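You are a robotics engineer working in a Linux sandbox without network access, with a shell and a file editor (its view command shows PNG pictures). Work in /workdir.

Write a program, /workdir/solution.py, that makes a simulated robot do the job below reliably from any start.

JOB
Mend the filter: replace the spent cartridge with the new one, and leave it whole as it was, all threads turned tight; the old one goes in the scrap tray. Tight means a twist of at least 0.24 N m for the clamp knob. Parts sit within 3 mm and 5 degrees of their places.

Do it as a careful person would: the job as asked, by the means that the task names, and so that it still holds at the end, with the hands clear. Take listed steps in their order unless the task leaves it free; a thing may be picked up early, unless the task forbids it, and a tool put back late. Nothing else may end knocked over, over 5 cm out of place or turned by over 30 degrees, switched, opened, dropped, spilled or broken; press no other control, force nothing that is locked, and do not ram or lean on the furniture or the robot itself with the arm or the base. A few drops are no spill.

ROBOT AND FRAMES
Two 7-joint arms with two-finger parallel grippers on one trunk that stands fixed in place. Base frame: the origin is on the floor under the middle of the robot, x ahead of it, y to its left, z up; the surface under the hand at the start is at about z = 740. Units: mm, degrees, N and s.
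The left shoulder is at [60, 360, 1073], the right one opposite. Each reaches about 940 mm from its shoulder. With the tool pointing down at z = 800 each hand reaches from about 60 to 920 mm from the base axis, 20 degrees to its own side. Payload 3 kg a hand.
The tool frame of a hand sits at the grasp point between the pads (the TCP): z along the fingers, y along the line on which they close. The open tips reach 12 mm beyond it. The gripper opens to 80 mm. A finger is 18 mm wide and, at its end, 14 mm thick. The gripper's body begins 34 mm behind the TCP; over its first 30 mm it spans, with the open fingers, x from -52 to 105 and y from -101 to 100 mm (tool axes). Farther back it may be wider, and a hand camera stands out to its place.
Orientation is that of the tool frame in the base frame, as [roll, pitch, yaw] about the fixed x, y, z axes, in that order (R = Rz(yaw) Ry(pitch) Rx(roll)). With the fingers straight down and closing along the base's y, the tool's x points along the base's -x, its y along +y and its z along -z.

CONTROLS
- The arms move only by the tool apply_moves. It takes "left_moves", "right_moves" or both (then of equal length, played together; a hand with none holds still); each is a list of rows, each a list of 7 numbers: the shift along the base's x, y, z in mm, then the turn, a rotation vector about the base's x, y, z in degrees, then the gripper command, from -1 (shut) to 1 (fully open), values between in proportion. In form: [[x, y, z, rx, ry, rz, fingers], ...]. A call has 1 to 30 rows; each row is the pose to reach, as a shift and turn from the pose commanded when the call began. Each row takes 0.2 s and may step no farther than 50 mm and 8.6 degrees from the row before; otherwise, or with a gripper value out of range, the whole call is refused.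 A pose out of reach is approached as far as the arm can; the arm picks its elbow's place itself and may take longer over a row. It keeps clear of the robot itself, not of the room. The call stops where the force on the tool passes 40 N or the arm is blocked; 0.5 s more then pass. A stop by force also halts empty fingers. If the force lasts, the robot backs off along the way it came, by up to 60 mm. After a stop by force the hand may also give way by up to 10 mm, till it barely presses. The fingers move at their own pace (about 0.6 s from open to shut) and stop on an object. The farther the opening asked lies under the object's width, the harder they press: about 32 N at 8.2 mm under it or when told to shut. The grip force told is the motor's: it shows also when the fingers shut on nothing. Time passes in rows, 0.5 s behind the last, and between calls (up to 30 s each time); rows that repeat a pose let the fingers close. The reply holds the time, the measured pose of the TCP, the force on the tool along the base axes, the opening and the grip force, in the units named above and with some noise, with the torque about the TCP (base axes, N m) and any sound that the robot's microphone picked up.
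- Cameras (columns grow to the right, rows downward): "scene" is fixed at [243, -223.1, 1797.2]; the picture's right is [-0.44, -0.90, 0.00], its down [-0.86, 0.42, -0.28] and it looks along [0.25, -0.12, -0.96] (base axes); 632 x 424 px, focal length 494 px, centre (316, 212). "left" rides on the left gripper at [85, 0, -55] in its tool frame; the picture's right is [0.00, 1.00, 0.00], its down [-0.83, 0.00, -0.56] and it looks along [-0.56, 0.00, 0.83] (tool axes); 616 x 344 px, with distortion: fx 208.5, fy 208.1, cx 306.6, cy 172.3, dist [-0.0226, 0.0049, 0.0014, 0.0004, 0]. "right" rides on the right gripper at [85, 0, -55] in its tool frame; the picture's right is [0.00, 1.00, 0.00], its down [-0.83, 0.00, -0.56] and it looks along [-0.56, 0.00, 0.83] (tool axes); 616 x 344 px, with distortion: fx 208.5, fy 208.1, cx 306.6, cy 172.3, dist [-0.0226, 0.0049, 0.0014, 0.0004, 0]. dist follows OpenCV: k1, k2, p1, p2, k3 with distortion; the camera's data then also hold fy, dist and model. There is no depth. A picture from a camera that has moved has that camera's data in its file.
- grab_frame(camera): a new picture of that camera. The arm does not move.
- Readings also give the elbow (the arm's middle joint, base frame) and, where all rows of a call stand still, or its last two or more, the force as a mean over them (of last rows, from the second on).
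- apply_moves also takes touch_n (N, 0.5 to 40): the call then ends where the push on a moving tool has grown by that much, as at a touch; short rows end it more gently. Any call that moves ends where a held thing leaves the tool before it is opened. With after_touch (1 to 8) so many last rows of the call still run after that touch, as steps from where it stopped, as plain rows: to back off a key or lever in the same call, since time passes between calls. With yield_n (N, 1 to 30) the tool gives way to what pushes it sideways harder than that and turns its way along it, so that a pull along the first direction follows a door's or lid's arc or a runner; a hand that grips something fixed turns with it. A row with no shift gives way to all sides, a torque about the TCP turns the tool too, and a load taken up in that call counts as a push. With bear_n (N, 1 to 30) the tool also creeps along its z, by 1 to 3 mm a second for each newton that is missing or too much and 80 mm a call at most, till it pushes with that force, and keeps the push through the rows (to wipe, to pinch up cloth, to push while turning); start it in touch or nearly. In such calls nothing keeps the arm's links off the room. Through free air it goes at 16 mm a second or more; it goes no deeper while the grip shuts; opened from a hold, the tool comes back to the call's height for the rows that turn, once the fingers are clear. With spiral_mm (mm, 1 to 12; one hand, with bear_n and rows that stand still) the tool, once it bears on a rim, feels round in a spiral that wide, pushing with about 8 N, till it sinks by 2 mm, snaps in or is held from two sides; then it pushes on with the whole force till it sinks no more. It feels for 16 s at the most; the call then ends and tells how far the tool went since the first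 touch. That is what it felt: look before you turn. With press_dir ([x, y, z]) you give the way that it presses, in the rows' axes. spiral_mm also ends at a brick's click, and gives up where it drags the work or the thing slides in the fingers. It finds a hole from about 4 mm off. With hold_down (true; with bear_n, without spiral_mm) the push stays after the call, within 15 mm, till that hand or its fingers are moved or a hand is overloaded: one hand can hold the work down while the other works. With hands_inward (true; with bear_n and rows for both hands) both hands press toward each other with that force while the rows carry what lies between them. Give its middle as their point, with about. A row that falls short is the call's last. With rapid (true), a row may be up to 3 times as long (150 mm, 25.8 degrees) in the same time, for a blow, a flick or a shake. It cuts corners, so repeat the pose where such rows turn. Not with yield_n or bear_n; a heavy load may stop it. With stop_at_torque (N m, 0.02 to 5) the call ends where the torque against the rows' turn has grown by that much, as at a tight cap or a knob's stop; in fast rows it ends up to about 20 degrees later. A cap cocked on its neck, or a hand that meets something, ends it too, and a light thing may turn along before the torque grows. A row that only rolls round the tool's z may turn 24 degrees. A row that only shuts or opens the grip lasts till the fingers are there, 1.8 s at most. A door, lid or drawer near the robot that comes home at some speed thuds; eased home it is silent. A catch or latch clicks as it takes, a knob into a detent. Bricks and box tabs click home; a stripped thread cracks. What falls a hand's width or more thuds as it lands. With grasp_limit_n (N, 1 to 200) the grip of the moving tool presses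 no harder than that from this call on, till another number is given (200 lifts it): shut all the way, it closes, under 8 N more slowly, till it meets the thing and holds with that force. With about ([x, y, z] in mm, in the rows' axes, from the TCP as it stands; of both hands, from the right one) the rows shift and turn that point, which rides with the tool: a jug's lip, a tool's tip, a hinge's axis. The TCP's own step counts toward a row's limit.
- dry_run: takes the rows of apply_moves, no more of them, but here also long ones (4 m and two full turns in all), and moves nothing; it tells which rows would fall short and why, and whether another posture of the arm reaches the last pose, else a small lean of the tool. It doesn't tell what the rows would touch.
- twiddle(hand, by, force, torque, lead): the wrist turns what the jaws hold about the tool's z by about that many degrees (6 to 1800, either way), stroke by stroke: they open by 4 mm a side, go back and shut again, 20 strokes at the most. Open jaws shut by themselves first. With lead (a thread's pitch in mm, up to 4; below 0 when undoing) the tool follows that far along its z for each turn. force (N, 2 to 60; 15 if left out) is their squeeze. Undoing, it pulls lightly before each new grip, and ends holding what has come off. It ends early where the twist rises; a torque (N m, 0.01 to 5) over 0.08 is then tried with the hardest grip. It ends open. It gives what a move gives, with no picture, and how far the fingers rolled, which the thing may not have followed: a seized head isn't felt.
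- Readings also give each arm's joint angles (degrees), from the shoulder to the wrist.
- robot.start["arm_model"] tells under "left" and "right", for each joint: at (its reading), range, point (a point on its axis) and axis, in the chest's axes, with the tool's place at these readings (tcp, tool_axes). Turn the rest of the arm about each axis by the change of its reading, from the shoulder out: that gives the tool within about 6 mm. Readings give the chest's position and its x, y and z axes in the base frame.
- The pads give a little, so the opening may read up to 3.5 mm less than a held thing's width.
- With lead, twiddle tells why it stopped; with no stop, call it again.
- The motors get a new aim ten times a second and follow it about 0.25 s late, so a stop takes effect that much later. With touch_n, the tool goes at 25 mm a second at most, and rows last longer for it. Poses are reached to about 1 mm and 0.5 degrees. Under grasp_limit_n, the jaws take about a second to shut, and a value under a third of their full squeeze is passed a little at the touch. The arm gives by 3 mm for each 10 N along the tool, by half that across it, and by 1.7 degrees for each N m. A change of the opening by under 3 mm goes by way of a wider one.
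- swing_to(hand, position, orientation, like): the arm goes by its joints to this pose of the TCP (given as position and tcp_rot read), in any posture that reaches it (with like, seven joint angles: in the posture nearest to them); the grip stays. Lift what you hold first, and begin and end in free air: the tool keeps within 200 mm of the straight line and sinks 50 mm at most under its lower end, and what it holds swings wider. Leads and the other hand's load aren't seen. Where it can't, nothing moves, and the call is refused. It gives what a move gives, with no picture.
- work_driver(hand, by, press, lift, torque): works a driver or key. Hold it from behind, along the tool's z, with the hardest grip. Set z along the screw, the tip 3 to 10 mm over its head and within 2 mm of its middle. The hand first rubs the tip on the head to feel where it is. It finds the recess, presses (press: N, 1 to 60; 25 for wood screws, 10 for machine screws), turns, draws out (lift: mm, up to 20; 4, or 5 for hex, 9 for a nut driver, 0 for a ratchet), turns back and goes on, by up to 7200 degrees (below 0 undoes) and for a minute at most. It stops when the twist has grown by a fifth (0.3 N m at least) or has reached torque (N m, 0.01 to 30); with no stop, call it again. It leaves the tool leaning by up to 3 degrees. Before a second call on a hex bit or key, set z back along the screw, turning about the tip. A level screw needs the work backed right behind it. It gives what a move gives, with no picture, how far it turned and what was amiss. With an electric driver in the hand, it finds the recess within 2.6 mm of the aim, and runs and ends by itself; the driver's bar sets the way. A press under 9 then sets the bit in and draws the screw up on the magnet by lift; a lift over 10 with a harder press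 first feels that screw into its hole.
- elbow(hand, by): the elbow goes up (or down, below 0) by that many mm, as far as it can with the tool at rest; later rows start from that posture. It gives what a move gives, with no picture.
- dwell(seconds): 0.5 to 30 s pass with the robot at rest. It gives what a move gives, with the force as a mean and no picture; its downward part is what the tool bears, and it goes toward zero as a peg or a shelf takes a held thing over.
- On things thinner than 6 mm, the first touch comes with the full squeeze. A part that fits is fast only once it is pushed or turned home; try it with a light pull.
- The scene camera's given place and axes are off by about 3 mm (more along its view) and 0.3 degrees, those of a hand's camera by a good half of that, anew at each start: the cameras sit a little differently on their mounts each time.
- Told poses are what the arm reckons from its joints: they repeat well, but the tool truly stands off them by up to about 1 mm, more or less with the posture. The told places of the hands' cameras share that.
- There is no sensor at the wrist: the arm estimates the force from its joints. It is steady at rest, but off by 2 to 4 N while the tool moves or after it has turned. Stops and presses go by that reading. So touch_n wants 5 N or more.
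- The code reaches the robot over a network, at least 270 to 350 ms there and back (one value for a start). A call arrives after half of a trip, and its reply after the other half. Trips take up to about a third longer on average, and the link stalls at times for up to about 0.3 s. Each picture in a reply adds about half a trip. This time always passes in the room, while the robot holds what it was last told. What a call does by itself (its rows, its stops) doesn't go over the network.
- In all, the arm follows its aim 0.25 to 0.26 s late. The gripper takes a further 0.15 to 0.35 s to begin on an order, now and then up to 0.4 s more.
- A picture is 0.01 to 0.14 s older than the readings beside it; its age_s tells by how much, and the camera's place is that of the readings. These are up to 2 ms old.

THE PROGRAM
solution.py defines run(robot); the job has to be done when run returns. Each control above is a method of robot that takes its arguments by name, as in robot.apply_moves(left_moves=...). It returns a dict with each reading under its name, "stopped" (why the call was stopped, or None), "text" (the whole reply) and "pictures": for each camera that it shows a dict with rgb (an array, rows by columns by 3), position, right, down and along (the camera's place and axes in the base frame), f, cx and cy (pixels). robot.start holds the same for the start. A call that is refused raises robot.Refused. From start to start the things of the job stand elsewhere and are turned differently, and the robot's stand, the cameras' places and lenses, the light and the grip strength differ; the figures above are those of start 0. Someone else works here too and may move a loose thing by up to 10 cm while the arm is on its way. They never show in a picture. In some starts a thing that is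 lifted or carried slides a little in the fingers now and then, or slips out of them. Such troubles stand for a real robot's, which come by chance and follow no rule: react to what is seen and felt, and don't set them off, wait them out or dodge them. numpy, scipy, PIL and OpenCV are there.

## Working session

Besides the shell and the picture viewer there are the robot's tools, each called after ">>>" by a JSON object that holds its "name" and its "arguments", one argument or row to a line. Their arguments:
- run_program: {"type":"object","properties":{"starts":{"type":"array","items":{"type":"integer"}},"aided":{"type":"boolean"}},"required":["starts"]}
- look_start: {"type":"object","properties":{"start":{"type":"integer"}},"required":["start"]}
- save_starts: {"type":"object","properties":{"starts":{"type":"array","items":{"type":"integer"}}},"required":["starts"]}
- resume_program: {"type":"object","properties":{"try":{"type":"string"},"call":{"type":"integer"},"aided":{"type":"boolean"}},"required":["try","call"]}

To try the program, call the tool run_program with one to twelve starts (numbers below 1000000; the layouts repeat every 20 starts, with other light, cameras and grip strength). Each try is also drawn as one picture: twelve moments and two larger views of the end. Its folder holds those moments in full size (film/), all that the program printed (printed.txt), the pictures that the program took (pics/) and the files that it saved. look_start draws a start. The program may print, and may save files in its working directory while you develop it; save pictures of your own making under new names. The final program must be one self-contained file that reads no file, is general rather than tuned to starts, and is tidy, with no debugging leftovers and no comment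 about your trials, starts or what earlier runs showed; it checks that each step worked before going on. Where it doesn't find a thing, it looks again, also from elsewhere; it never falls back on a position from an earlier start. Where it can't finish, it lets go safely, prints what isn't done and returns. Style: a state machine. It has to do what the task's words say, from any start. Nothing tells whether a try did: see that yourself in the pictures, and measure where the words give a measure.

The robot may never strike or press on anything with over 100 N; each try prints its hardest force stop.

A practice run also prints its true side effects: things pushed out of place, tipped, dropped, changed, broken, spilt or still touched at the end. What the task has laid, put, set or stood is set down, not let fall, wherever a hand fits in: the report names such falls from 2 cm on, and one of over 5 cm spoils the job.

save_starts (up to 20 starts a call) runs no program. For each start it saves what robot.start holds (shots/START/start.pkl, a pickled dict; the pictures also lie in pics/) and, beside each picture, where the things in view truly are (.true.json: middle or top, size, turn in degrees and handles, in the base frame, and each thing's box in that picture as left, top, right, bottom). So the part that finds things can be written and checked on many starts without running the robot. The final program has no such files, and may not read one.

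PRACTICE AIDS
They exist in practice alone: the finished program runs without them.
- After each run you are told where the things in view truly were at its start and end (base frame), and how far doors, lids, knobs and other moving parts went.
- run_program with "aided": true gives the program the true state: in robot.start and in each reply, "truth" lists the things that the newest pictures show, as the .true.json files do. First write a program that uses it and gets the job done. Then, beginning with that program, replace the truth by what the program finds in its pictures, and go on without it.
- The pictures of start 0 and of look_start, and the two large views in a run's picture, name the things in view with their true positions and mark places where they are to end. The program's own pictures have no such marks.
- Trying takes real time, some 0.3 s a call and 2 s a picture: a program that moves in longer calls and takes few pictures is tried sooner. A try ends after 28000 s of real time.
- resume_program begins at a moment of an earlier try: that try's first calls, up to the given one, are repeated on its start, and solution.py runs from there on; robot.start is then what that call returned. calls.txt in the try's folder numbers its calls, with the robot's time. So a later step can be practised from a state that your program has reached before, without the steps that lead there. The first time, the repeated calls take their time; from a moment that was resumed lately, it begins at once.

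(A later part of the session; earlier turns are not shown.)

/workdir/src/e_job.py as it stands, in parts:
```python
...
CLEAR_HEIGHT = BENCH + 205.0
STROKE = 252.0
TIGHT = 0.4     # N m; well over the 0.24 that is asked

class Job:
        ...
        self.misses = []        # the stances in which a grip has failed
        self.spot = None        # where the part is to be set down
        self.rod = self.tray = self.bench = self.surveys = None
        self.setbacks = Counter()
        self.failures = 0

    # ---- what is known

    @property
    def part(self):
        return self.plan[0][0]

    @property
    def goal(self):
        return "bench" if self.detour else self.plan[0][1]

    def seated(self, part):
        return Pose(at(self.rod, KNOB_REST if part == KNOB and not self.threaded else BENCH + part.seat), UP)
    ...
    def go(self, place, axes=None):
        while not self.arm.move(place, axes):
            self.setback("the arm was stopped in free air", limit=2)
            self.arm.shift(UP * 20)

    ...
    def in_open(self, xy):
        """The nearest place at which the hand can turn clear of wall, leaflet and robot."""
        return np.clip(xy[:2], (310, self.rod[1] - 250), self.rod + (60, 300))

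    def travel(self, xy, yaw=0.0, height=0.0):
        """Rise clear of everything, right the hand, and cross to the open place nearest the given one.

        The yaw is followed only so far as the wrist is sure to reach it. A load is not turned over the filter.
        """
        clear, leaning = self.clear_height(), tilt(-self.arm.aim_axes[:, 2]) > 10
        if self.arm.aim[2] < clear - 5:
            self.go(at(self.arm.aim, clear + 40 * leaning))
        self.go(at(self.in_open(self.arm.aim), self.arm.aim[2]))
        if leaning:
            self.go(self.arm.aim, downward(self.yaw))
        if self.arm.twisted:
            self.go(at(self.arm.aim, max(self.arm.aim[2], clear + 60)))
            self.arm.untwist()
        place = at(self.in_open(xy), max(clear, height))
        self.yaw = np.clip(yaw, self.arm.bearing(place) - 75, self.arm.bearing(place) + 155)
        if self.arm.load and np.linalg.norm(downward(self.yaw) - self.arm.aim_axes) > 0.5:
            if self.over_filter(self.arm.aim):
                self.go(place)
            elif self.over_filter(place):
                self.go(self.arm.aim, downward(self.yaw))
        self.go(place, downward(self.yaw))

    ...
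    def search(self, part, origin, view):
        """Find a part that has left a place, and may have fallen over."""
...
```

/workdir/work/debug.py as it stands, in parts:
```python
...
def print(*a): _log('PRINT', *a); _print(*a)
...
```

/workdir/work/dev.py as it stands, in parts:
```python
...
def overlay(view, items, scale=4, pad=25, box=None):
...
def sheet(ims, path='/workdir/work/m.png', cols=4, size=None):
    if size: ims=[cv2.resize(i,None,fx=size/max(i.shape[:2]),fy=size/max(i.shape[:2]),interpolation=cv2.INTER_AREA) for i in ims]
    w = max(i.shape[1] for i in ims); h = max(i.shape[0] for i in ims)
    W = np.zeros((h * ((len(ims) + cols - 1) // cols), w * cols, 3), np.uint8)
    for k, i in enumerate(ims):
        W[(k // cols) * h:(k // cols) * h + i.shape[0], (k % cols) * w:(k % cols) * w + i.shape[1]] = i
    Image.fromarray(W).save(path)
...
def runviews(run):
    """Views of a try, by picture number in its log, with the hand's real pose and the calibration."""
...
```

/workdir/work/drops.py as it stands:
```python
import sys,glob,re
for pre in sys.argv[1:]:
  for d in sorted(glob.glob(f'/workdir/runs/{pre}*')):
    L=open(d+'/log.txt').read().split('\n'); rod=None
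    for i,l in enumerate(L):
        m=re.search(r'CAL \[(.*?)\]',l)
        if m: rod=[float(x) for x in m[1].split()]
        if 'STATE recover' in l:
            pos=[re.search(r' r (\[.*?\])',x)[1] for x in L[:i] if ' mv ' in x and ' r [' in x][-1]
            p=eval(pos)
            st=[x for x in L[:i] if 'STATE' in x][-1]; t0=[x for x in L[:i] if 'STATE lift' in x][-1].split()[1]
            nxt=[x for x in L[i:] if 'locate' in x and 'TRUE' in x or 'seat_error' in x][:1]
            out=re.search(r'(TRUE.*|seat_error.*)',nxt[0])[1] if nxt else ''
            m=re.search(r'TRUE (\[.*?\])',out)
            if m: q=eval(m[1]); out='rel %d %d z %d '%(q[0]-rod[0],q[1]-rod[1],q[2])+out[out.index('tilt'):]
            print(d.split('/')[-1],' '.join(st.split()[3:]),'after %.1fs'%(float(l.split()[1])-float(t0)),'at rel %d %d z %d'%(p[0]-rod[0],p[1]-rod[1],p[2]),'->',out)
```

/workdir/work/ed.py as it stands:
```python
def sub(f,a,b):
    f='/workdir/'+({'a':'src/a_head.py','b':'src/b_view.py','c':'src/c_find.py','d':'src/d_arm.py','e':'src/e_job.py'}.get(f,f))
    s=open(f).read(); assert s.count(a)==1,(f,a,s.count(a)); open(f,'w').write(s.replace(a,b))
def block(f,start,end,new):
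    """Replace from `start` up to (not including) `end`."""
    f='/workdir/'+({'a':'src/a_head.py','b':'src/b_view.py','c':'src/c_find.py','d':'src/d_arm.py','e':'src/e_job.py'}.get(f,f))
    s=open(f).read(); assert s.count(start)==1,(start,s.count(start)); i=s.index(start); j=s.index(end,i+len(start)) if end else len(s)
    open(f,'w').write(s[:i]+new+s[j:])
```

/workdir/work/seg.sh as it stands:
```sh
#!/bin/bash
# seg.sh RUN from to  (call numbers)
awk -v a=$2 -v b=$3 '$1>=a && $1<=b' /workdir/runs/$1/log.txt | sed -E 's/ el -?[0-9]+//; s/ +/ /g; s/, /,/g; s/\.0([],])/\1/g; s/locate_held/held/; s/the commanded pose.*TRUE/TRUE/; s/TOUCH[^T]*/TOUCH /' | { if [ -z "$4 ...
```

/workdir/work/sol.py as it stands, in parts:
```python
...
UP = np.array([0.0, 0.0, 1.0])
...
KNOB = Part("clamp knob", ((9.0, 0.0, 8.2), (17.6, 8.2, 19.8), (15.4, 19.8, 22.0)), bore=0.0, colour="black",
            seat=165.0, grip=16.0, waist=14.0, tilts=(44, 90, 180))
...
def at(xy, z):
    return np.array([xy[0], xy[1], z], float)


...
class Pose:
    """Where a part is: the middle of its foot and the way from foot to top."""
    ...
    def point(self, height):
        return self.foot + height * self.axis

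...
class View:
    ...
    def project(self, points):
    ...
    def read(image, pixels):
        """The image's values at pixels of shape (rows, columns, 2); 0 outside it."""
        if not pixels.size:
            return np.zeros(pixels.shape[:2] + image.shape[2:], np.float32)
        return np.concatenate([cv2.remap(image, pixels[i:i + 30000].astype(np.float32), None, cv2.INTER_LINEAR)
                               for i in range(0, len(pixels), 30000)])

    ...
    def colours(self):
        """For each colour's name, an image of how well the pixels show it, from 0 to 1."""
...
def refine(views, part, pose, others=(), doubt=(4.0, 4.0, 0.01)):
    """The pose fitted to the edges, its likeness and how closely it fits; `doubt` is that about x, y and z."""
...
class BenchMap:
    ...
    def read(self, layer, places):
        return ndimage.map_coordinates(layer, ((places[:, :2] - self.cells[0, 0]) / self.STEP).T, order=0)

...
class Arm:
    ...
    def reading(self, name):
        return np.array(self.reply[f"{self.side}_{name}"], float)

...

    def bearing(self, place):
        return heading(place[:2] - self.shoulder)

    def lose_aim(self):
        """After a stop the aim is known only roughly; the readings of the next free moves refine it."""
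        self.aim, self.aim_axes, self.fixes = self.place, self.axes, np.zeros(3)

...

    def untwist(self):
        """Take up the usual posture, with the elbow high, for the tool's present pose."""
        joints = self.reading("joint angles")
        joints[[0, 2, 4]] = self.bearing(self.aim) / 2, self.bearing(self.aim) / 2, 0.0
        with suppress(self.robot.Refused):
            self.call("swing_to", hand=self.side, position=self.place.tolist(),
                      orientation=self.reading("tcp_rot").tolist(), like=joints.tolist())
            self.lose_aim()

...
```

>>> {"name": "run_program", "arguments": {
  "starts": [32,33,34,35,36,37,38,39],
  "aided": true
}}

```text
start 32: the program ran to its end; ended at 485 s after 187 calls; force stops 0; side effects: none; picture: runs/019_start32/film.png
truly, at the start (base frame, mm): new cartridge middle [507.0, 3.0, 790.0], turned -139.0 degrees; filter housing middle [540.0, -135.0, 837.0], turned -90.0 degrees; clamp knob middle [540.0, -135.0, 916.0], turned -90.0 degrees; scrap tray top [486.0, -328.0, 744.0], turned 57.0 degrees; tap bonnet middle [610.0, 164.0, 755.0], turned 90.0 degrees; brass collar middle [545.0, 164.0, 746.0], turned 90.0 degrees; scrap tray middle [486.0, -328.0, 757.0], turned -123.0 degrees; seal ring middle [480.0, 164.0, 744.0], turned 90.0 degrees; tap bonnet middle [610.0, 222.0, 755.0], turned 90.0 degrees; water filter leaflet middle [789.0, -282.0, 873.0], turned -89.0 degrees; ball washer middle [415.0, 164.0, 745.0], turned 90.0 degrees; brass collar middle [545.0, 222.0, 746.0], turned 90.0 degrees
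truly, at the end (base frame, mm): new cartridge middle [507.0, 3.0, 790.0], turned -139.0 degrees; filter housing middle [544.0, -135.0, 863.0], turned -94.0 degrees; clamp knob middle [659.0, 0.0, 751.0], turned -156.0 degrees; scrap tray top [486.0, -328.0, 744.0], turned 57.0 degrees; water filter leaflet middle [789.0, -282.0, 873.0], turned -89.0 degrees; scrap tray middle [486.0, -328.0, 757.0], turned -123.0 degrees
the clamp knob slipped out of the fingers
the housing slipped out of the fingers
cannot go on: the housing is not to be seen
not done: housing to the bench; pressure disc to the bench; spent cartridge to the tray; new cartridge to the rod; pressure disc to the rod; housing to the rod; clamp knob to the rod

start 33: the program ran to its end; ended at 922 s after 387 calls; force stops 0; side effects: none; picture: runs/019_start33/film.png
truly, at the start (base frame, mm): new cartridge middle [584.0, 24.0, 790.0], turned -28.0 degrees; filter housing middle [540.0, -135.0, 837.0], turned -90.0 degrees; clamp knob middle [540.0, -135.0, 916.0], turned -90.0 degrees; scrap tray top [506.0, -308.0, 744.0], turned 92.0 degrees; brass collar middle [545.0, 164.0, 746.0], turned 90.0 degrees; seal ring middle [480.0, 164.0, 744.0], turned 90.0 degrees; tap bonnet middle [610.0, 164.0, 755.0], turned 90.0 degrees; ball washer middle [415.0, 164.0, 745.0], turned 90.0 degrees; brass collar middle [545.0, 222.0, 746.0], turned 90.0 degrees; seal ring middle [480.0, 222.0, 744.0], turned 90.0 degrees; tap bonnet middle [610.0, 222.0, 755.0], turned 90.0 degrees; ball washer middle [415.0, 222.0, 745.0], turned 90.0 degrees; brass collar middle [545.0, 280.0, 746.0], turned 90.0 degrees; seal ring middle [480.0, 280.0, 744.0], turned 90.0 degrees; tap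 bonnet middle [610.0, 280.0, 755.0], turned 90.0 degrees; scrap tray middle [506.0, -308.0, 757.0], turned -88.0 degrees
truly, at the end (base frame, mm): new cartridge middle [539.0, -135.0, 828.0], turned -28.0 degrees; filter housing middle [540.0, -135.0, 837.0], turned -90.0 degrees; clamp knob middle [540.0, -135.0, 916.0], turned 148.0 degrees; spent cartridge middle [508.0, -310.0, 794.0], turned -85.0 degrees; scrap tray top [506.0, -308.0, 744.0], turned 92.0 degrees; scrap tray middle [506.0, -308.0, 757.0], turned -88.0 degrees; water filter leaflet middle [761.0, -277.0, 873.0], turned -92.0 degrees
the clamp knob slipped out of the fingers
the clamp knob cannot be taken from above
the clamp knob cannot be taken from above
the housing slipped out of the fingers
the place for the spent cartridge is no longer free
the pressure disc is not where it was
tightening the clamp knob
done

start 34: the program ran to its end; ended at 730 s after 314 calls; force stops 0; side effects: tap seal was pushed out of place; picture: runs/019_start34/film.png
truly, at the start (base frame, mm): new cartridge middle [513.0, -121.0, 790.0], turned -13.0 degrees; filter housing middle [590.0, -335.0, 837.0], turned -90.0 degrees; clamp knob middle [590.0, -335.0, 916.0], turned -90.0 degrees; scrap tray top [608.0, -535.0, 744.0], turned 66.0 degrees; seal ring middle [530.0, -36.0, 744.0], turned 90.0 degrees; brass collar middle [595.0, -36.0, 746.0], turned 90.0 degrees; seal ring middle [530.0, 22.0, 744.0], turned 90.0 degrees; ball washer middle [465.0, -36.0, 745.0], turned 90.0 degrees; brass collar middle [595.0, 22.0, 746.0], turned 90.0 degrees; tap bonnet middle [660.0, -36.0, 755.0], turned 90.0 degrees; ball washer middle [465.0, 22.0, 745.0], turned 90.0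 degrees; tap bonnet middle [660.0, 22.0, 755.0], turned 90.0 degrees; seal ring middle [530.0, 80.0, 744.0], turned 90.0 degrees; brass collar middle [595.0, 80.0, 746.0], turned 90.0 degrees; ball washer middle [465.0, 80.0, 745.0], turned 90.0 degrees; tap bonnet middle [660.0, 80.0, 755.0], turned 90.0 degrees
truly, at the end (base frame, mm): new cartridge middle [591.0, -335.0, 828.0], turned -45.0 degrees; pressure disc middle [590.0, -335.0, 884.0], turned -90.0 degrees; filter housing middle [715.0, -423.0, 769.0], turned -172.0 degrees; clamp knob middle [661.0, -200.0, 751.0], turned 11.0 degrees; spent cartridge middle [596.0, -542.0, 794.0], turned -74.0 degrees; scrap tray top [608.0, -536.0, 744.0], turned 65.0 degrees; water filter leaflet middle [847.0, -490.0, 873.0], turned -90.0 degrees; scrap tray middle [608.0, -536.0, 757.0], turned -115.0 degrees
the clamp knob slipped out of the fingers
the new cartridge slipped out of the fingers
the new cartridge cannot be taken from above
the new cartridge cannot be taken from above
the housing slipped out of the fingers
the housing cannot be taken from above
cannot go on: the hand has no room to handle the housing
not done: housing to the rod; clamp knob to the rod

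start 35: the program ran to its end; ended at 245 s after 99 calls; force stops 0; side effects: none; picture: runs/019_start35/film.png
truly, at the start (base frame, mm): new cartridge middle [530.0, -187.0, 790.0], turned 169.0 degrees; filter housing middle [590.0, -385.0, 837.0], turned -90.0 degrees; clamp knob middle [590.0, -385.0, 916.0], turned -90.0 degrees; scrap tray top [561.0, -584.0, 744.0], turned 56.0 degrees; ball washer middle [465.0, -86.0, 745.0], turned 90.0 degrees; seal ring middle [530.0, -86.0, 744.0], turned 90.0 degrees; ball washer middle [465.0, -28.0, 745.0], turned 90.0 degrees; seal ring middle [530.0, -28.0, 744.0], turned 90.0 degrees; brass collar middle [595.0, -86.0, 746.0], turned 90.0 degrees; ball washer middle [465.0, 30.0, 745.0], turned 90.0 degrees; brass collar middle [595.0, -28.0, 746.0], turned 90.0 degrees; seal ring middle [530.0, 30.0, 744.0], turned 90.0 degrees; tap bonnet middle [660.0, -86.0, 755.0], turned 90.0 degrees; brass collar middle [595.0, 30.0, 746.0], turned 90.0 degrees; tap bonnet middle [660.0, -28.0, 755.0], turned 90.0 degrees; tap bonnet middle [660.0, 30.0, 755.0], turned 90.0 degrees
truly, at the end (base frame, mm): new cartridge middle [530.0, -187.0, 790.0], turned 169.0 degrees; filter housing middle [590.0, -385.0, 837.0], turned -90.0 degrees; clamp knob middle [699.0, -69.0, 754.0], turned -136.0 degrees; scrap tray top [561.0, -584.0, 744.0], turned 56.0 degrees; tap bonnet middle [660.0, -83.0, 755.0], turned 94.0 degrees; brass collar middle [595.0, -86.0, 746.0], turned 90.0 degrees; tap bonnet middle [660.0, -28.0, 755.0], turned 90.0 degrees; seal ring middle [530.0, -86.0, 744.0], turned 90.0 degrees; brass collar middle [595.0, -28.0, 746.0], turned 90.0 degrees; drip grille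 middle [752.0, -53.0, 751.0], turned -90.0 degrees; seal ring middle [530.0, -28.0, 744.0], turned 90.0 degrees; tap bonnet middle [660.0, 30.0, 755.0], turned 90.0 degrees; ball washer middle [465.0, -86.0, 745.0], turned 90.0 degrees; brass collar middle [595.0, 30.0, 746.0], turned 90.0 degrees; beer tap leaflet middle [939.0, -30.0, 873.0], turned -90.0 degrees; ball washer middle [465.0, -28.0, 745.0], turned 90.0 degrees
the clamp knob slipped out of the fingers
the clamp knob cannot be taken from above
cannot go on: the hand has no room to handle the clamp knob
not done: clamp knob to the bench; housing to the bench; pressure disc to the bench; spent cartridge to the tray; new cartridge to the rod; pressure disc to the rod; housing to the rod; clamp knob to the rod

start 36: the program ran to its end; ended at 373 s after 126 calls; force stops 0; side effects: none; picture: runs/019_start36/film.png
truly, at the start (base frame, mm): new cartridge middle [428.0, -46.0, 790.0], turned -91.0 degrees; filter housing middle [490.0, -185.0, 837.0], turned -90.0 degrees; clamp knob middle [490.0, -185.0, 916.0], turned -90.0 degrees; scrap tray top [371.0, -177.0, 744.0], turned -4.0 degrees; tap bonnet middle [560.0, 114.0, 755.0], turned 90.0 degrees; brass collar middle [495.0, 114.0, 746.0], turned 90.0 degrees; seal ring middle [430.0, 114.0, 744.0], turned 90.0 degrees; ball washer middle [365.0, 114.0, 745.0], turned 90.0 degrees; tap bonnet middle [560.0, 172.0, 755.0], turned 90.0 degrees; brass collar middle [495.0, 172.0, 746.0], turned 90.0 degrees; seal ring middle [430.0, 172.0, 744.0], turned 90.0 degrees; scrap tray middle [371.0, -177.0, 757.0], turned 176.0 degrees; ball washer middle [365.0, 172.0, 745.0], turned 90.0 degrees; drip grille middle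 [652.0, 147.0, 751.0], turned -90.0 degrees; tap bonnet middle [560.0, 230.0, 755.0], turned 90.0 degrees; brass collar middle [495.0, 230.0, 746.0], turned 90.0 degrees
truly, at the end (base frame, mm): new cartridge middle [428.0, -46.0, 790.0], turned -91.0 degrees; filter housing middle [490.0, -185.0, 837.0], turned -90.0 degrees; clamp knob middle [498.0, -352.0, 751.0], turned -171.0 degrees; scrap tray top [371.0, -177.0, 744.0], turned -4.0 degrees; ball washer middle [365.0, 114.0, 745.0], turned 90.0 degrees; seal ring middle [430.0, 114.0, 744.0], turned 90.0 degrees; ball washer middle [365.0, 172.0, 745.0], turned 90.0 degrees; seal ring middle [430.0, 172.0, 744.0], turned 90.0 degrees; brass collar middle [495.0, 114.0, 746.0], turned 90.0 degrees; brass collar middle [495.0, 172.0, 746.0], turned 90.0 degrees; ball washer middle [365.0, 230.0, 745.0], turned 90.0 degrees; seal ring middle [430.0, 230.0, 744.0], turned 90.0 degrees; tap bonnet middle [560.0, 114.0, 755.0], turned 90.0 degrees; tap bonnet middle [560.0, 172.0, 755.0], turned 90.0 degrees; brass collar middle [495.0, 230.0, 746.0], turned 90.0 degrees; tap bonnet middle [560.0, 230.0, 755.0], turned 90.0 degrees
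cannot go on: the clamp knob is not to be seen
not done: clamp knob to the bench; housing to the bench; pressure disc to the bench; spent cartridge to the tray; new cartridge to the rod; pressure disc to the rod; housing to the rod; clamp knob to the rod

start 37: the program ran to its end; ended at 392 s after 182 calls; force stops 0; side effects: none; picture: runs/019_start37/film.png
truly, at the start (base frame, mm): new cartridge middle [363.0, -29.0, 790.0], turned -54.0 degrees; filter housing middle [440.0, -135.0, 837.0], turned -90.0 degrees; clamp knob middle [440.0, -135.0, 916.0], turned -90.0 degrees; scrap tray top [355.0, -325.0, 744.0], turned 62.0 degrees; scrap tray middle [355.0, -325.0, 757.0], turned -118.0 degrees; water filter leaflet middle [739.0, -282.0, 873.0], turned -84.0 degrees
truly, at the end (base frame, mm): new cartridge middle [363.0, -29.0, 790.0], turned -54.0 degrees; pressure disc middle [464.0, 65.0, 746.0], turned -135.0 degrees; filter housing middle [528.0, -271.0, 807.0], turned -90.0 degrees; clamp knob middle [543.0, -15.0, 751.0], turned -163.0 degrees; spent cartridge middle [560.0, -128.0, 790.0], turned -60.0 degrees; scrap tray top [355.0, -325.0, 744.0], turned 62.0 degrees; water filter leaflet middle [739.0, -282.0, 873.0], turned -84.0 degrees; scrap tray middle [355.0, -325.0, 757.0], turned -118.0 degrees
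the pressure disc slipped out of the fingers
the arm was stopped in free air
the arm was stopped in free air
the arm was stopped in free air
cannot go on: the arm was stopped in free air
not done: spent cartridge to the tray; new cartridge to the rod; pressure disc to the rod; housing to the rod; clamp knob to the rod

start 38: the program ran to its end; ended at 749 s after 343 calls; force stops 0; side effects: none; picture: runs/019_start38/film.png
truly, at the start (base frame, mm): new cartridge middle [659.0, -150.0, 790.0], turned 50.0 degrees; filter housing middle [590.0, -285.0, 837.0], turned -90.0 degrees; clamp knob middle [590.0, -285.0, 916.0], turned -90.0 degrees; scrap tray top [530.0, -440.0, 744.0], turned 90.0 degrees; scrap tray middle [530.0, -440.0, 757.0], turned -90.0 degrees
truly, at the end (base frame, mm): new cartridge middle [590.0, -285.0, 828.0], turned 49.0 degrees; filter housing middle [591.0, -283.0, 863.0], turned -79.0 degrees; clamp knob middle [518.0, -149.0, 751.0], turned -157.0 degrees; spent cartridge middle [532.0, -443.0, 794.0], turned -94.0 degrees; scrap tray top [530.0, -440.0, 744.0], turned 90.0 degrees; water filter leaflet middle [805.0, -435.0, 873.0], turned -88.0 degrees; scrap tray middle [530.0, -440.0, 757.0], turned -90.0 degrees
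the housing slipped out of the fingers
the pressure disc slipped out of the fingers
the spent cartridge slipped out of the fingers
the place for the spent cartridge is no longer free
the pressure disc slipped out of the fingers
the housing slipped out of the fingers
cannot go on: the housing is not to be seen
not done: housing to the rod; clamp knob to the rod

start 39: the program ran to its end; ended at 841 s after 362 calls; force stops 0; side effects: none; picture: runs/019_start39/film.png
truly, at the start (base frame, mm): new cartridge middle [520.0, -115.0, 790.0], turned -132.0 degrees; filter housing middle [540.0, -335.0, 837.0], turned -90.0 degrees; clamp knob middle [540.0, -335.0, 916.0], turned -90.0 degrees; scrap tray top [505.0, -543.0, 744.0], turned 80.0 degrees; tap bonnet middle [610.0, -36.0, 755.0], turned 90.0 degrees; tap bonnet middle [610.0, 22.0, 755.0], turned 90.0 degrees; brass collar middle [545.0, -36.0, 746.0], turned 90.0 degrees; tap bonnet middle [610.0, 80.0, 755.0], turned 90.0 degrees; brass collar middle [545.0, 22.0, 746.0], turned 90.0 degrees; brass collar middle [545.0, 80.0, 746.0], turned 90.0 degrees; seal ring middle [480.0, -36.0, 744.0], turned 90.0 degrees; seal ring middle [480.0, 22.0, 744.0], turned 90.0 degrees; drip grille middle [702.0, -3.0, 751.0], turned -90.0 degrees; seal ring middle [480.0, 80.0, 744.0], turned 90.0 degrees; ball washer middle [415.0, -36.0, 745.0], turned 90.0 degrees; ball washer middle [415.0, 22.0, 745.0], turned 90.0 degrees
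truly, at the end (base frame, mm): new cartridge middle [540.0, -334.0, 828.0], turned -128.0 degrees; pressure disc middle [575.0, -441.0, 746.0], turned -124.0 degrees; filter housing middle [631.0, -444.0, 807.0], turned -72.0 degrees; clamp knob middle [643.0, -215.0, 751.0], turned 26.0 degrees; spent cartridge middle [504.0, -544.0, 794.0], turned -90.0 degrees; scrap tray top [505.0, -543.0, 744.0], turned 80.0 degrees; water filter leaflet middle [795.0, -478.0, 873.0], turned -99.0 degrees; scrap tray middle [505.0, -543.0, 757.0], turned -100.0 degrees
the clamp knob slipped out of the fingers
the clamp knob cannot be taken from above
the clamp knob cannot be taken from above
the clamp knob is not where it was
the housing slipped out of the fingers
the pressure disc slipped out of the fingers
the new cartridge slipped out of the fingers
the new cartridge slipped out of the fingers
the pressure disc slipped out of the fingers
the pressure disc cannot be taken from above
cannot go on: the hand has no room to handle the pressure disc
not done: pressure disc to the rod; housing to the rod; clamp knob to the rod
```

```bash
cd /workdir && n=$(grep "STATE check_standing" runs/019_start36/log.txt | head -1| awk '{print $1}'); awk -v n=$n '$1>=n' runs/019_start36/log.txt | grep -E "locate|pic" | sed -E 's/ +/ /g' | cut -c1-150 | head -16; echo; n=$(grep "stopped in free" runs/019_start37/log.txt | head -1| awk '{print $1}'); W=260 work/seg.sh 019_start37 $((n-5)) $((n+4)) q; awk -v n=$n '$1==n' runs/019_start37/log.txt | cut -c1-500; python3 work/drops.py 019
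```

```text
 89 188.8 pic #9 
 89 188.8 locate clamp knob v1 t1 -> [ 499.9 -351.04 751. ] tilt 0 hd 0 0.00 TRUE [498.0, -352.0, 751.0] foot 740.0 tilt 0 
 89 188.8 locate clamp knob v1 t581 -> [714.5 -15.64 754.24] tilt 44 hd 41 0.45 TRUE [498.0, -352.0, 751.0] foot 740.0 tilt 0 cpu 20
 92 214.7 pic #10 
 94 217.4 pic #11 
 96 221.0 pic #12 
 96 221.0 locate clamp knob v3 t9 -> None 0.00 TRUE [498.0, -352.0, 751.0] foot 740.0 tilt 0 
 98 224.5 pic #13 
 98 224.5 locate clamp knob v1 t575 -> [ 498.74 -352.28 751. ] tilt 0 hd 0 0.91 TRUE [498.0, -352.0, 751.0] foot 740.0 tilt 0 cpu 23
100 251.9 pic #14 
102 254.7 pic #15 
104 257.6 pic #16 
104 257.6 locate clamp knob v3 t9 -> [ 499.53 -350.92 754.24] tilt 44 hd -151 0.43 TRUE [498.0, -352.0, 751.0] foot 740.0 tilt 0 cpu 6
106 267.4 pic #17 
106 267.4 locate clamp knob v1 t566 -> [ 501.25 -578.84 754.24] tilt 44 hd -0 0.14 TRUE [498.0, -352.0, 751.0] foot 740.0 tilt 0 cpu 46
108 300.0 pic #18 

152 305.4 mv 2 r [440,-135.9,907] [180,0.2,179.9] F [0.9,-1.3,0.7] gap 60.4 0.1 q [35,-1,-5,148,0,33,31] 
152 305.4 STATE grip ('spent cartridge','tray')
153 307.5 mv 6 r [440.2,-135.1,884.4] [180,0.2,179.9] F [1.3,0.1,-0.3] gap 60.4 0.0 q [35,2,-5,149,0,29,31] 
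154 309.4 mv 1 r [440.2,-135.1,884.5] [179.9,-0.1,179.9] F [1.3,1.7,-0.1] gap 45.0 41.8 q [35,2,-4,149,1,29,30] 
154 309.4 STATE lift ('spent cartridge','tray')
155 309.4 pic #23 
156 313.7 mv 14 r [440.2,-135,1051.5] [179.9,-0.1,179.9] F [0.2,0.5,-1.2] gap 45.0 41.9 q [37,-17,-6,140,-2,57,32] TRUE [440,-135,995] foot 945.0 tilt 0
156 313.7 STATE carry_to_tray ('spent cartridge','tray')
157 315.8 mv 8 r [383.8,-261.8,1049.4] [179.9,-0.2,-180] F [0.2,0.6,-0.3] gap 45.0 42.3 q [29,-38,-11,156,-8,61,23] the right forearm leant on something,up to 43 N | stops so far: 1 | stopped in row 7 (right hand): the arm was blocked; TRUE [383,-262,993] foot
157 315.8 PRINT the arm was stopped in free air
158 317.0 mv 1 r [383.5,-260.7,1061] [-179.9,-0.2,180] F [-0.1,0,-0.5] gap 45.0 42.0 q [29,-38,-11,155,-8,63,23] the right forearm leant on something,up to 37 N | hardest press of base,trunk or arm so far: 35 N | stops so far: 2 | stopped in row 1 (right hand)
159 318.2 mv 3 r [382.3,-262.4,1059.8] [-179.6,-0.4,-179.9] F [1,0.9,-0.8] gap 45.0 41.9 q [28,-38,-11,155,-8,63,23] the right forearm leant on something,up to 40 N | hardest press of base,trunk or arm so far: 39 N | stops so far: 3 | stopped in row 2 (right h
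159 318.2 PRINT the arm was stopped in free air
160 320.2 mv 1 r [381.2,-262.7,1068.9] [-179.4,-0.5,-179.7] F [1,1.5,-0.5] gap 45.0 41.8 q [25,-39,-8,154,-6,65,22] the right forearm leant on something,up to 51 N | hardest press of base,trunk or arm so far: 47 N | stops so far: 4 | stopped in row 1 (right ha
161 321.6 mv 3 r [367.4,-296.7,1058.7] [-179.7,-0.7,-179.7] F [0.4,0.7,-1.2] gap 45.0 41.7 q [22,-43,-10,159,-8,65,18] the right forearm leant on something,up to 31 N | hardest press of base,trunk or arm so far: 47 N | stops so far: 5 | stopped in row 3 (right
161 321.6 PRINT the arm was stopped in free air
161 321.6 PRINT cannot go on: the arm was stopped in free air
161 321.6 PRINT not done: spent cartridge to the tray; new cartridge to the rod; pressure disc to the rod; housing to the rod; clamp knob to the rod
161 321.6 STATE carry_to_bench ('spent cartridge','bench')
161 321.6 free_spot [ 560.07 -127.04 740. ]
157 315.8   mv 8 r [383.8, -261.8, 1049.4] [179.9, -0.2, -180.0] F [0.2, 0.6, -0.3] gap 45.0 42.3 q [29, -38, -11, 156, -8, 61, 23] el -436 the right forearm leant on something, up to 43 N | stops so far: 1 | stopped in row 7 (right hand): the arm was blocked; the commanded pose is now the measured one TRUE [383.0, -262.0, 993.0] foot 943.0 tilt 0
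157 315.8 PRINT the arm was stopped in free air
019_start32 carry_to_bench ('clamp knob', 'bench') after 8.2s at rel 58 135 z 961 -> rel 62 142 z 751 tilt 0 cpu 14
019_start32 carry_to_bench ('housing', 'bench') after 9.1s at rel 39 -78 z 1060 -> rel 4 0 z 863 tilt 6 cpu 17
019_start33 carry_to_bench ('clamp knob', 'bench') after 7.1s at rel -97 111 z 959 -> rel -38 112 z 751 tilt 180 cpu 22
019_start33 carry_to_bench ('housing', 'bench') after 9.8s at rel -120 -8 z 1060 -> rel -109 -5 z 807 tilt 0 cpu 9
019_start34 carry_to_bench ('clamp knob', 'bench') after 8.1s at rel 58 136 z 960 -> rel 50 127 z 751 tilt 0 cpu 16
019_start34 fit ('new cartridge', 'rod') after 7.9s at rel -38 107 z 1050 -> rel -117 227 z 763 tilt 90 cpu 20
019_start34 fit ('housing', 'rod') after 9.2s at rel 5 -10 z 1060 -> seat_error inf
019_start35 carry_to_bench ('clamp knob', 'bench') after 7.2s at rel 45 113 z 960 -> rel 109 316 z 754 tilt 166 cpu 17
019_start37 carry_to_bench ('pressure disc', 'bench') after 8.3s at rel 20 170 z 959 -> rel 12 121 z 746 tilt 0 
019_start38 set_down ('housing', 'bench') after 10.4s at rel -119 -7 z 1030 -> rel -119 -8 z 807 tilt 0 cpu 12
019_start38 carry_to_bench ('pressure disc', 'bench') after 8.6s at rel -20 184 z 959 -> rel -12 117 z 746 tilt 0 
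019_start38 carry_to_tray ('spent cartridge', 'tray') after 10.1s at rel -43 -142 z 1051 -> rel -43 -149 z 794 tilt 0 cpu 34
019_start38 fit ('pressure disc', 'rod') after 12.4s at rel 0 0 z 958 -> seat_error inf
019_start38 fit ('housing', 'rod') after 8.2s at rel 0 0 z 1061 -> seat_error inf
019_start39 carry_to_bench ('clamp knob', 'bench') after 7.1s at rel 38 78 z 961 -> rel 144 90 z 757 tilt 90 cpu 21
019_start39 carry_to_bench ('housing', 'bench') after 10.2s at rel 60 -104 z 1061 -> rel 64 -111 z 807 tilt 0 cpu 12
019_start39 carry_to_bench ('pressure disc', 'bench') after 8.0s at rel -47 78 z 958 -> rel -57 111 z 746 tilt 0 
019_start39 fit ('new cartridge', 'rod') after 9.1s at rel 0 0 z 1050 -> seat_error 0.20771858529917608
019_start39 lift ('new cartridge', 'rod') after 3.0s at rel -1 0 z 977 -> seat_error 0.4479829541659228
019_start39 fit ('pressure disc', 'rod') after 12.1s at rel 0 0 z 958 -> seat_error inf
```

```bash
cd /workdir && cat > work/post.py <<'EOF'
import re,sys,numpy as np
last=None
for l in open('/workdir/runs/%s/log.txt'%sys.argv[1]):
    m=re.search(r' mv (\S+) r (\[.*?\]).* q (\[.*?\]) el (-?\d+)',l)
    if m and int(sys.argv[2])<=int(l.split()[0])<=int(sys.argv[3]):
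        q=np.array(eval(m[3]))
        if last is None or np.abs(q-last)[:3].max()>=4: print(l.split()[0],m[1],np.round(eval(m[2])).astype(int).tolist(),q.tolist(),m[4]); last=q
EOF
python3 work/post.py 019_start37 0 160 | tr -d ','; python3 - <<'EOF'
import pickle
s=pickle.load(open('/workdir/shots/17/start.pkl','rb'))
import numpy as np
m=s['arm_model']['right']
print(m if not isinstance(m,dict) else {k:v for k,v in m.items()})
EOF
```

```text
3 1 [450 -388 1138] [-3 -30 -1 139 -1 72 -4] -357
4 15 [326 23 1130] [13 -21 38 127 14 70 44] -323
6 10 [325 -247 1130] [10 -52 10 153 8 79 14] -380
8 8 [441 -138 1000] [8 -14 22 144 7 49 25] -329
11 2 [440 -138 955] [10 -8 20 147 4 41 2] -327
12 7 [441 -137 955] [23 -8 7 147 1 41 -148] -336
15 5 [441 -138 955] [15 -8 15 147 3 41 -41] -330
17 6 [441 -138 955] [6 -9 25 147 5 41 79] -323
19 10 [441 -135 956] [10 -8 20 147 5 41 27] -326
22 5 [440 -136 921] [10 -4 21 148 2 35 29] -321
27 11 [440 -134 922] [19 -4 12 148 1 36 -163] -324
31 11 [440 -135 922] [9 -4 22 148 2 36 88] -321
33 11 [440 -135 923] [20 -4 10 148 1 36 -164] -325
37 11 [440 -136 923] [10 -4 21 148 2 36 88] -321
39 11 [440 -135 924] [21 -4 9 148 1 36 -164] -325
43 11 [440 -136 924] [11 -4 20 148 2 36 88] -322
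45 11 [439 -135 926] [22 -4 9 148 1 36 -164] -326
49 11 [440 -135 925] [11 -4 20 148 2 36 88] -322
51 11 [439 -135 925] [22 -4 8 148 1 36 -164] -326
55 11 [440 -136 927] [11 -4 20 148 3 36 87] -322
57 11 [439 -135 927] [23 -4 8 148 1 36 -165] -327
61 11 [440 -136 926] [11 -4 19 148 2 37 88] -322
63 11 [439 -135 927] [23 -4 7 148 1 37 -164] -327
67 11 [441 -136 929] [11 -5 20 148 2 37 88] -323
69 11 [439 -135 930] [24 -5 7 148 1 37 -164] -328
73 11 [441 -136 929] [11 -5 19 148 2 37 89] -323
75 11 [439 -135 929] [24 -4 7 148 1 37 -164] -328
78 3 [440 -136 960] [24 -8 7 146 2 42 -163] -337
79 5 [501 -15 960] [27 10 11 123 -2 47 -153] -284
80 30 [501 -16 961] [38 10 -1 123 0 47 17] -277
84 2 [544 -15 961] [37 15 -2 116 1 49 20] -264
85 30 [545 -15 811] [38 31 -3 117 3 32 19] -218
87 7 [544 -15 766] [38 37 -2 116 3 27 18] -205
90 3 [545 -15 827] [38 29 -3 117 2 33 19] -223
92 5 [544 -16 957] [38 15 -3 116 1 48 20] -263
93 2 [500 -15 958] [40 10 -2 124 0 46 23] -275
94 5 [441 -136 957] [35 -8 -5 146 -1 42 32] -344
96 2 [440 -135 907] [35 -1 -4 148 0 34 31] -322
100 14 [440 -135 1061] [37 -18 -6 139 -2 59 32] -377
101 6 [500 -271 1061] [28 -17 -16 138 -5 59 16] -387
103 1 [529 -271 1061] [28 -12 -17 133 -4 59 14] -375
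104 30 [528 -271 916] [27 3 -17 141 1 36 10] -338
106 8 [528 -272 866] [27 10 -15 142 5 29 7] -320
109 3 [528 -271 926] [27 1 -16 141 0 38 11] -341
112 1 [500 -271 956] [26 -7 -15 145 -3 42 14] -361
113 6 [440 -134 957] [34 -8 -4 147 0 41 31] -344
114 2 [440 -136 911] [34 -2 -3 148 0 34 30] -324
118 6 [440 -135 959] [33 -8 -3 147 0 42 31] -344
119 6 [460 36 959] [40 11 5 123 -1 47 46] -266
123 3 [461 36 1040] [39 4 6 118 -1 58 45] -287
125 4 [402 -15 957] [39 -1 6 138 0 42 45] -305
127 6 [492 115 957] [45 23 4 104 -2 53 49] -216
129 10 [492 -145 957] [30 -2 -4 139 0 42 27] -328
131 9 [453 -14 957] [37 5 4 131 -1 44 -3] -290
133 30 [453 -14 809] [40 23 2 132 -2 25 -2] -230
136 6 [453 -14 774] [40 29 1 131 -2 21 -2] -216
140 8 [453 -14 958] [38 5 4 131 -1 44 -3] -290
141 9 [465 65 958] [44 14 3 118 -1 48 47] -248
143 30 [464 65 808] [46 31 0 119 -1 30 47] -193
145 7 [464 65 763] [46 36 0 117 -1 26 47] -177
148 3 [464 65 823] [46 28 1 119 -1 32 47] -199
150 5 [464 65 957] [45 14 1 118 -1 48 47] -247
151 8 [440 -135 957] [36 -8 -5 147 -1 41 32] -344
152 2 [440 -136 907] [35 -1 -5 148 0 33 31] -323
156 14 [440 -135 1052] [37 -17 -6 140 -2 57 32] -375
157 8 [384 -262 1049] [29 -38 -11 156 -8 61 23] -436
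160 1 [381 -263 1069] [25 -39 -8 154 -6 65 22] -427
{'at': [4.4, -37.33, -3.14, 137.93, -1.94, 79.39, 2.25], 'range': [[-164.0, 164.0], [-99.0, 99.0], [-164.0, 164.0], [6.0, 174.0], [-164.0, 164.0], [-33.0, 179.0], [-209.0, 119.0]], 'point': [[60.0, -360.0, 0.0], [60.0, -360.0, 0.0], [-131.1, -374.7, 251.3], [-65.4, -374.2, 301.2], [327.0, -361.5, 311.4], [327.0, -361.5, 311.4], [414.9, -358.0, 204.4]], 'axis': [[0.0, 0.0, 1.0], [-0.0768, 0.997, 0.0], [-0.6047, -0.0466, 0.7951], [-0.0333, 0.9989, 0.0332], [0.9821, 0.0388, -0.1845], [-0.0395, 0.9992, -0.0001], [-0.0003, -0.0001, -1.0]], 'slides': [False, False, False, False, False, False, False], 'tcp': [414.9, -358.0, 104.4], 'tool_axes': [[-1.0, -0.0003, 0.0003], [-0.0003, 1.0, -0.0001], [-0.0003, -0.0001, -1.0]]}
```

```bash
cd /workdir && cat > solution.py <<'EOF'
def run(robot):
    s=robot.start
    def show(n,r): print(n,r['time'],r['right_position'],[round(q) for q in r['right_joint angles']],r['right_elbow'],r.get('stopped'))
    show('start',s); q=s['right_joint angles']
    for a in (10,0,-15,-40,10):
        try: r=robot.swing_to(hand='right',position=s['right_position'],orientation=s['right_tcp_rot'],like=[a,q[1],q[0]+q[2]-a,q[3],3,q[5],q[6]]); show(a,r)
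        except robot.Refused as e: print(a,e)
    for by in (30,-5,-5,-5,30):
        try: show('el %d'%by,robot.elbow(hand='right',by=by))
        except robot.Refused as e: print(by,e)
EOF
```

```text
(no output)
```

>>> {"name": "resume_program", "arguments": {
  "try": "019_start37",
  "call": 94,
  "aided": true
}}

```text
start 37: the program ran to its end; ended at 208 s after 10 calls; force stops 0; side effects: none; picture: runs/020_start37/film.png
truly, at the start (base frame, mm): new cartridge middle [363.0, -29.0, 790.0], turned -54.0 degrees; filter housing middle [440.0, -135.0, 837.0], turned -90.0 degrees; clamp knob middle [440.0, -135.0, 916.0], turned -90.0 degrees; scrap tray top [355.0, -325.0, 744.0], turned 62.0 degrees; scrap tray middle [355.0, -325.0, 757.0], turned -118.0 degrees; water filter leaflet middle [739.0, -282.0, 873.0], turned -84.0 degrees
truly, at the end (base frame, mm): new cartridge middle [363.0, -29.0, 790.0], turned -54.0 degrees; filter housing middle [440.0, -135.0, 837.0], turned -90.0 degrees; clamp knob middle [543.0, -15.0, 751.0], turned -163.0 degrees; scrap tray top [355.0, -325.0, 744.0], turned 62.0 degrees; scrap tray middle [355.0, -325.0, 757.0], turned -118.0 degrees; water filter leaflet middle [739.0, -282.0, 873.0], turned -84.0 degrees; brass collar middle [445.0, 164.0, 746.0], turned 90.0 degrees; tap bonnet middle [510.0, 164.0, 755.0], turned 90.0 degrees; seal ring middle [380.0, 164.0, 744.0], turned 90.0 degrees; ball washer middle [315.0, 164.0, 745.0], turned 90.0 degrees; brass collar middle [445.0, 222.0, 746.0], turned 90.0 degrees; tap bonnet middle [510.0, 222.0, 755.0], turned 90.0 degrees; seal ring middle [380.0, 222.0, 744.0], turned 90.0 degrees; drip grille middle [602.0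, 197.0, 751.0], turned -90.0 degrees; ball washer middle [315.0, 222.0, 745.0], turned 90.0 degrees
start 193.6 [440.9, -135.3, 957.1] [35, -8, -5, 146, -1, 42, 32] [95.0, -343.9, 1397.2] None
10 195.3 [441.8, -135.5, 957.0] [12, -8, 19, 146, 4, 41, 27] [84.8, -327.0, 1396.9] None
0 196.7 [440.6, -135.1, 957.3] [5, -9, 26, 146, 6, 42, 27] [82.0, -322.1, 1396.9] None
-15 198.0 [440.6, -134.9, 957.4] [-6, -10, 38, 146, 9, 42, 24] [75.9, -311.0, 1396.0] None
-40 199.6 [441.0, -135.5, 957.4] [-28, -15, 59, 146, 19, 43, 16] [56.9, -277.9, 1389.0] None
10 201.8 [440.9, -135.2, 957.2] [11, -8, 20, 146, 4, 41, 28] [85.1, -326.9, 1397.0] None
el 30 202.9 [440.9, -135.2, 957.3] [11, -8, 20, 146, 4, 41, 28] [85.1, -326.9, 1397.0] None
el -5 204.1 [440.9, -135.2, 957.3] [11, -8, 20, 146, 4, 41, 28] [85.1, -326.9, 1397.0] None
el -5 205.3 [440.9, -135.2, 957.3] [11, -8, 20, 146, 4, 41, 28] [85.1, -326.9, 1397.0] None
el -5 206.4 [440.9, -135.2, 957.3] [11, -8, 20, 146, 4, 41, 28] [85.1, -326.9, 1397.0] None
el 30 207.6 [440.9, -135.2, 957.3] [11, -8, 20, 146, 4, 41, 28] [85.1, -326.9, 1397.0] None
```

```bash
cd /workdir/work && cat > e23.py <<'EOF'
from ed import *
block('d','''    @property
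    def twisted(self):''','    def bearing(self, place):','')
sub('d','''    def lose_aim(self):''','''    def elbow_strays(self, place, least_y):
        """Whether the shoulder is turned so that the elbow would swing out beyond a y on the way to a place."""
        swivel, bearing = np.radians([self.reading("joint angles")[0], self.bearing(place)])
        forward = np.linalg.norm(place[:2] - self.shoulder) - place[2] / 2 + 70
        elbow_y = self.shoulder[1] + forward * np.sin(swivel) + 82 * np.sin(bearing - swivel)
        return elbow_y < least_y or abs(np.degrees(swivel) - self.bearing(self.aim) / 2) > 45

    def lose_aim(self):''')
block('d','    def untwist(self):','        with suppress','''    def square_shoulder(self):
        """Turn the shoulder to face ahead, with the tool where it is."""
        joints = self.reading("joint angles")
        joints[[0, 2, 4]] = 0.0, self.bearing(self.aim), 0.0
''')
sub('e','''        if self.arm.twisted:
            self.go(at(self.arm.aim, max(self.arm.aim[2], clear + 60)))
            self.arm.untwist()
        place = at(self.in_open(xy), max(clear, height))
''','''        place = at(self.in_open(xy), max(clear, height))
        if self.arm.elbow_strays(place, self.rod[1] - WALL_ROOM):
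            self.go(at(self.arm.aim, max(self.arm.aim[2], clear + 40)))
            self.arm.square_shoulder()
''')
sub('e','(310, self.rod[1] - 250)','(310, self.rod[1] - WALL_ROOM)')
sub('e','''STROKE = 252.0
''','''WALL_ROOM = 250.0   # how far to the right of the filter hand and elbow are still well clear of the wall
STROKE = 252.0
''')
EOF
python3 e23.py; python3 - <<'EOF'
from dev import *
V=runviews('019_start36'); P=Pose(np.array([498.7,-352.2,740]),UP); ims=[]; ms=[]
for k in (9,13,14,15,16):
    v=V(k); ims.append(overlay(v,[(KNOB,P)],scale=4,pad=10)); px=v.project(np.array([P.point(22)]))[None]
    print(k,v.wood,(v.read(v.chroma,px)[0,0]-v.wood),v.read(v.colours['black'],px),refine([v],KNOB,P)[1:])
ims.append(V(9).rgb.astype(np.uint8))
sheet(ims,cols=3,size=330)
EOF
```

```text
9 [ 0.06 -0.27  4.85] [-0.19  0.33 -1.11] [[0.06]] (np.float64(0.0), np.float64(0.550190556169682))
13 [ 0.06 -0.25  4.96] [-0.19  0.32 -1.22] [[0.01]] (np.float64(0.9116186594699717), np.float64(0.9398844690282704))
14 [ 0.06 -0.25  4.91] [-0.18  0.33 -1.1 ] [[0.03]] (np.float64(0.3371987638942514), np.float64(0.8034034767728174))
15 [ 0.05 -0.23  5.04] [-0.17  0.31 -1.29] [[0.11]] (np.float64(0.0), np.float64(0.8870071685376979))
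16 [ 0.05 -0.25  4.95] [-0.18  0.3  -0.74] [[0.13]] (np.float64(0.0), np.float64(0.7351507233619304))
```

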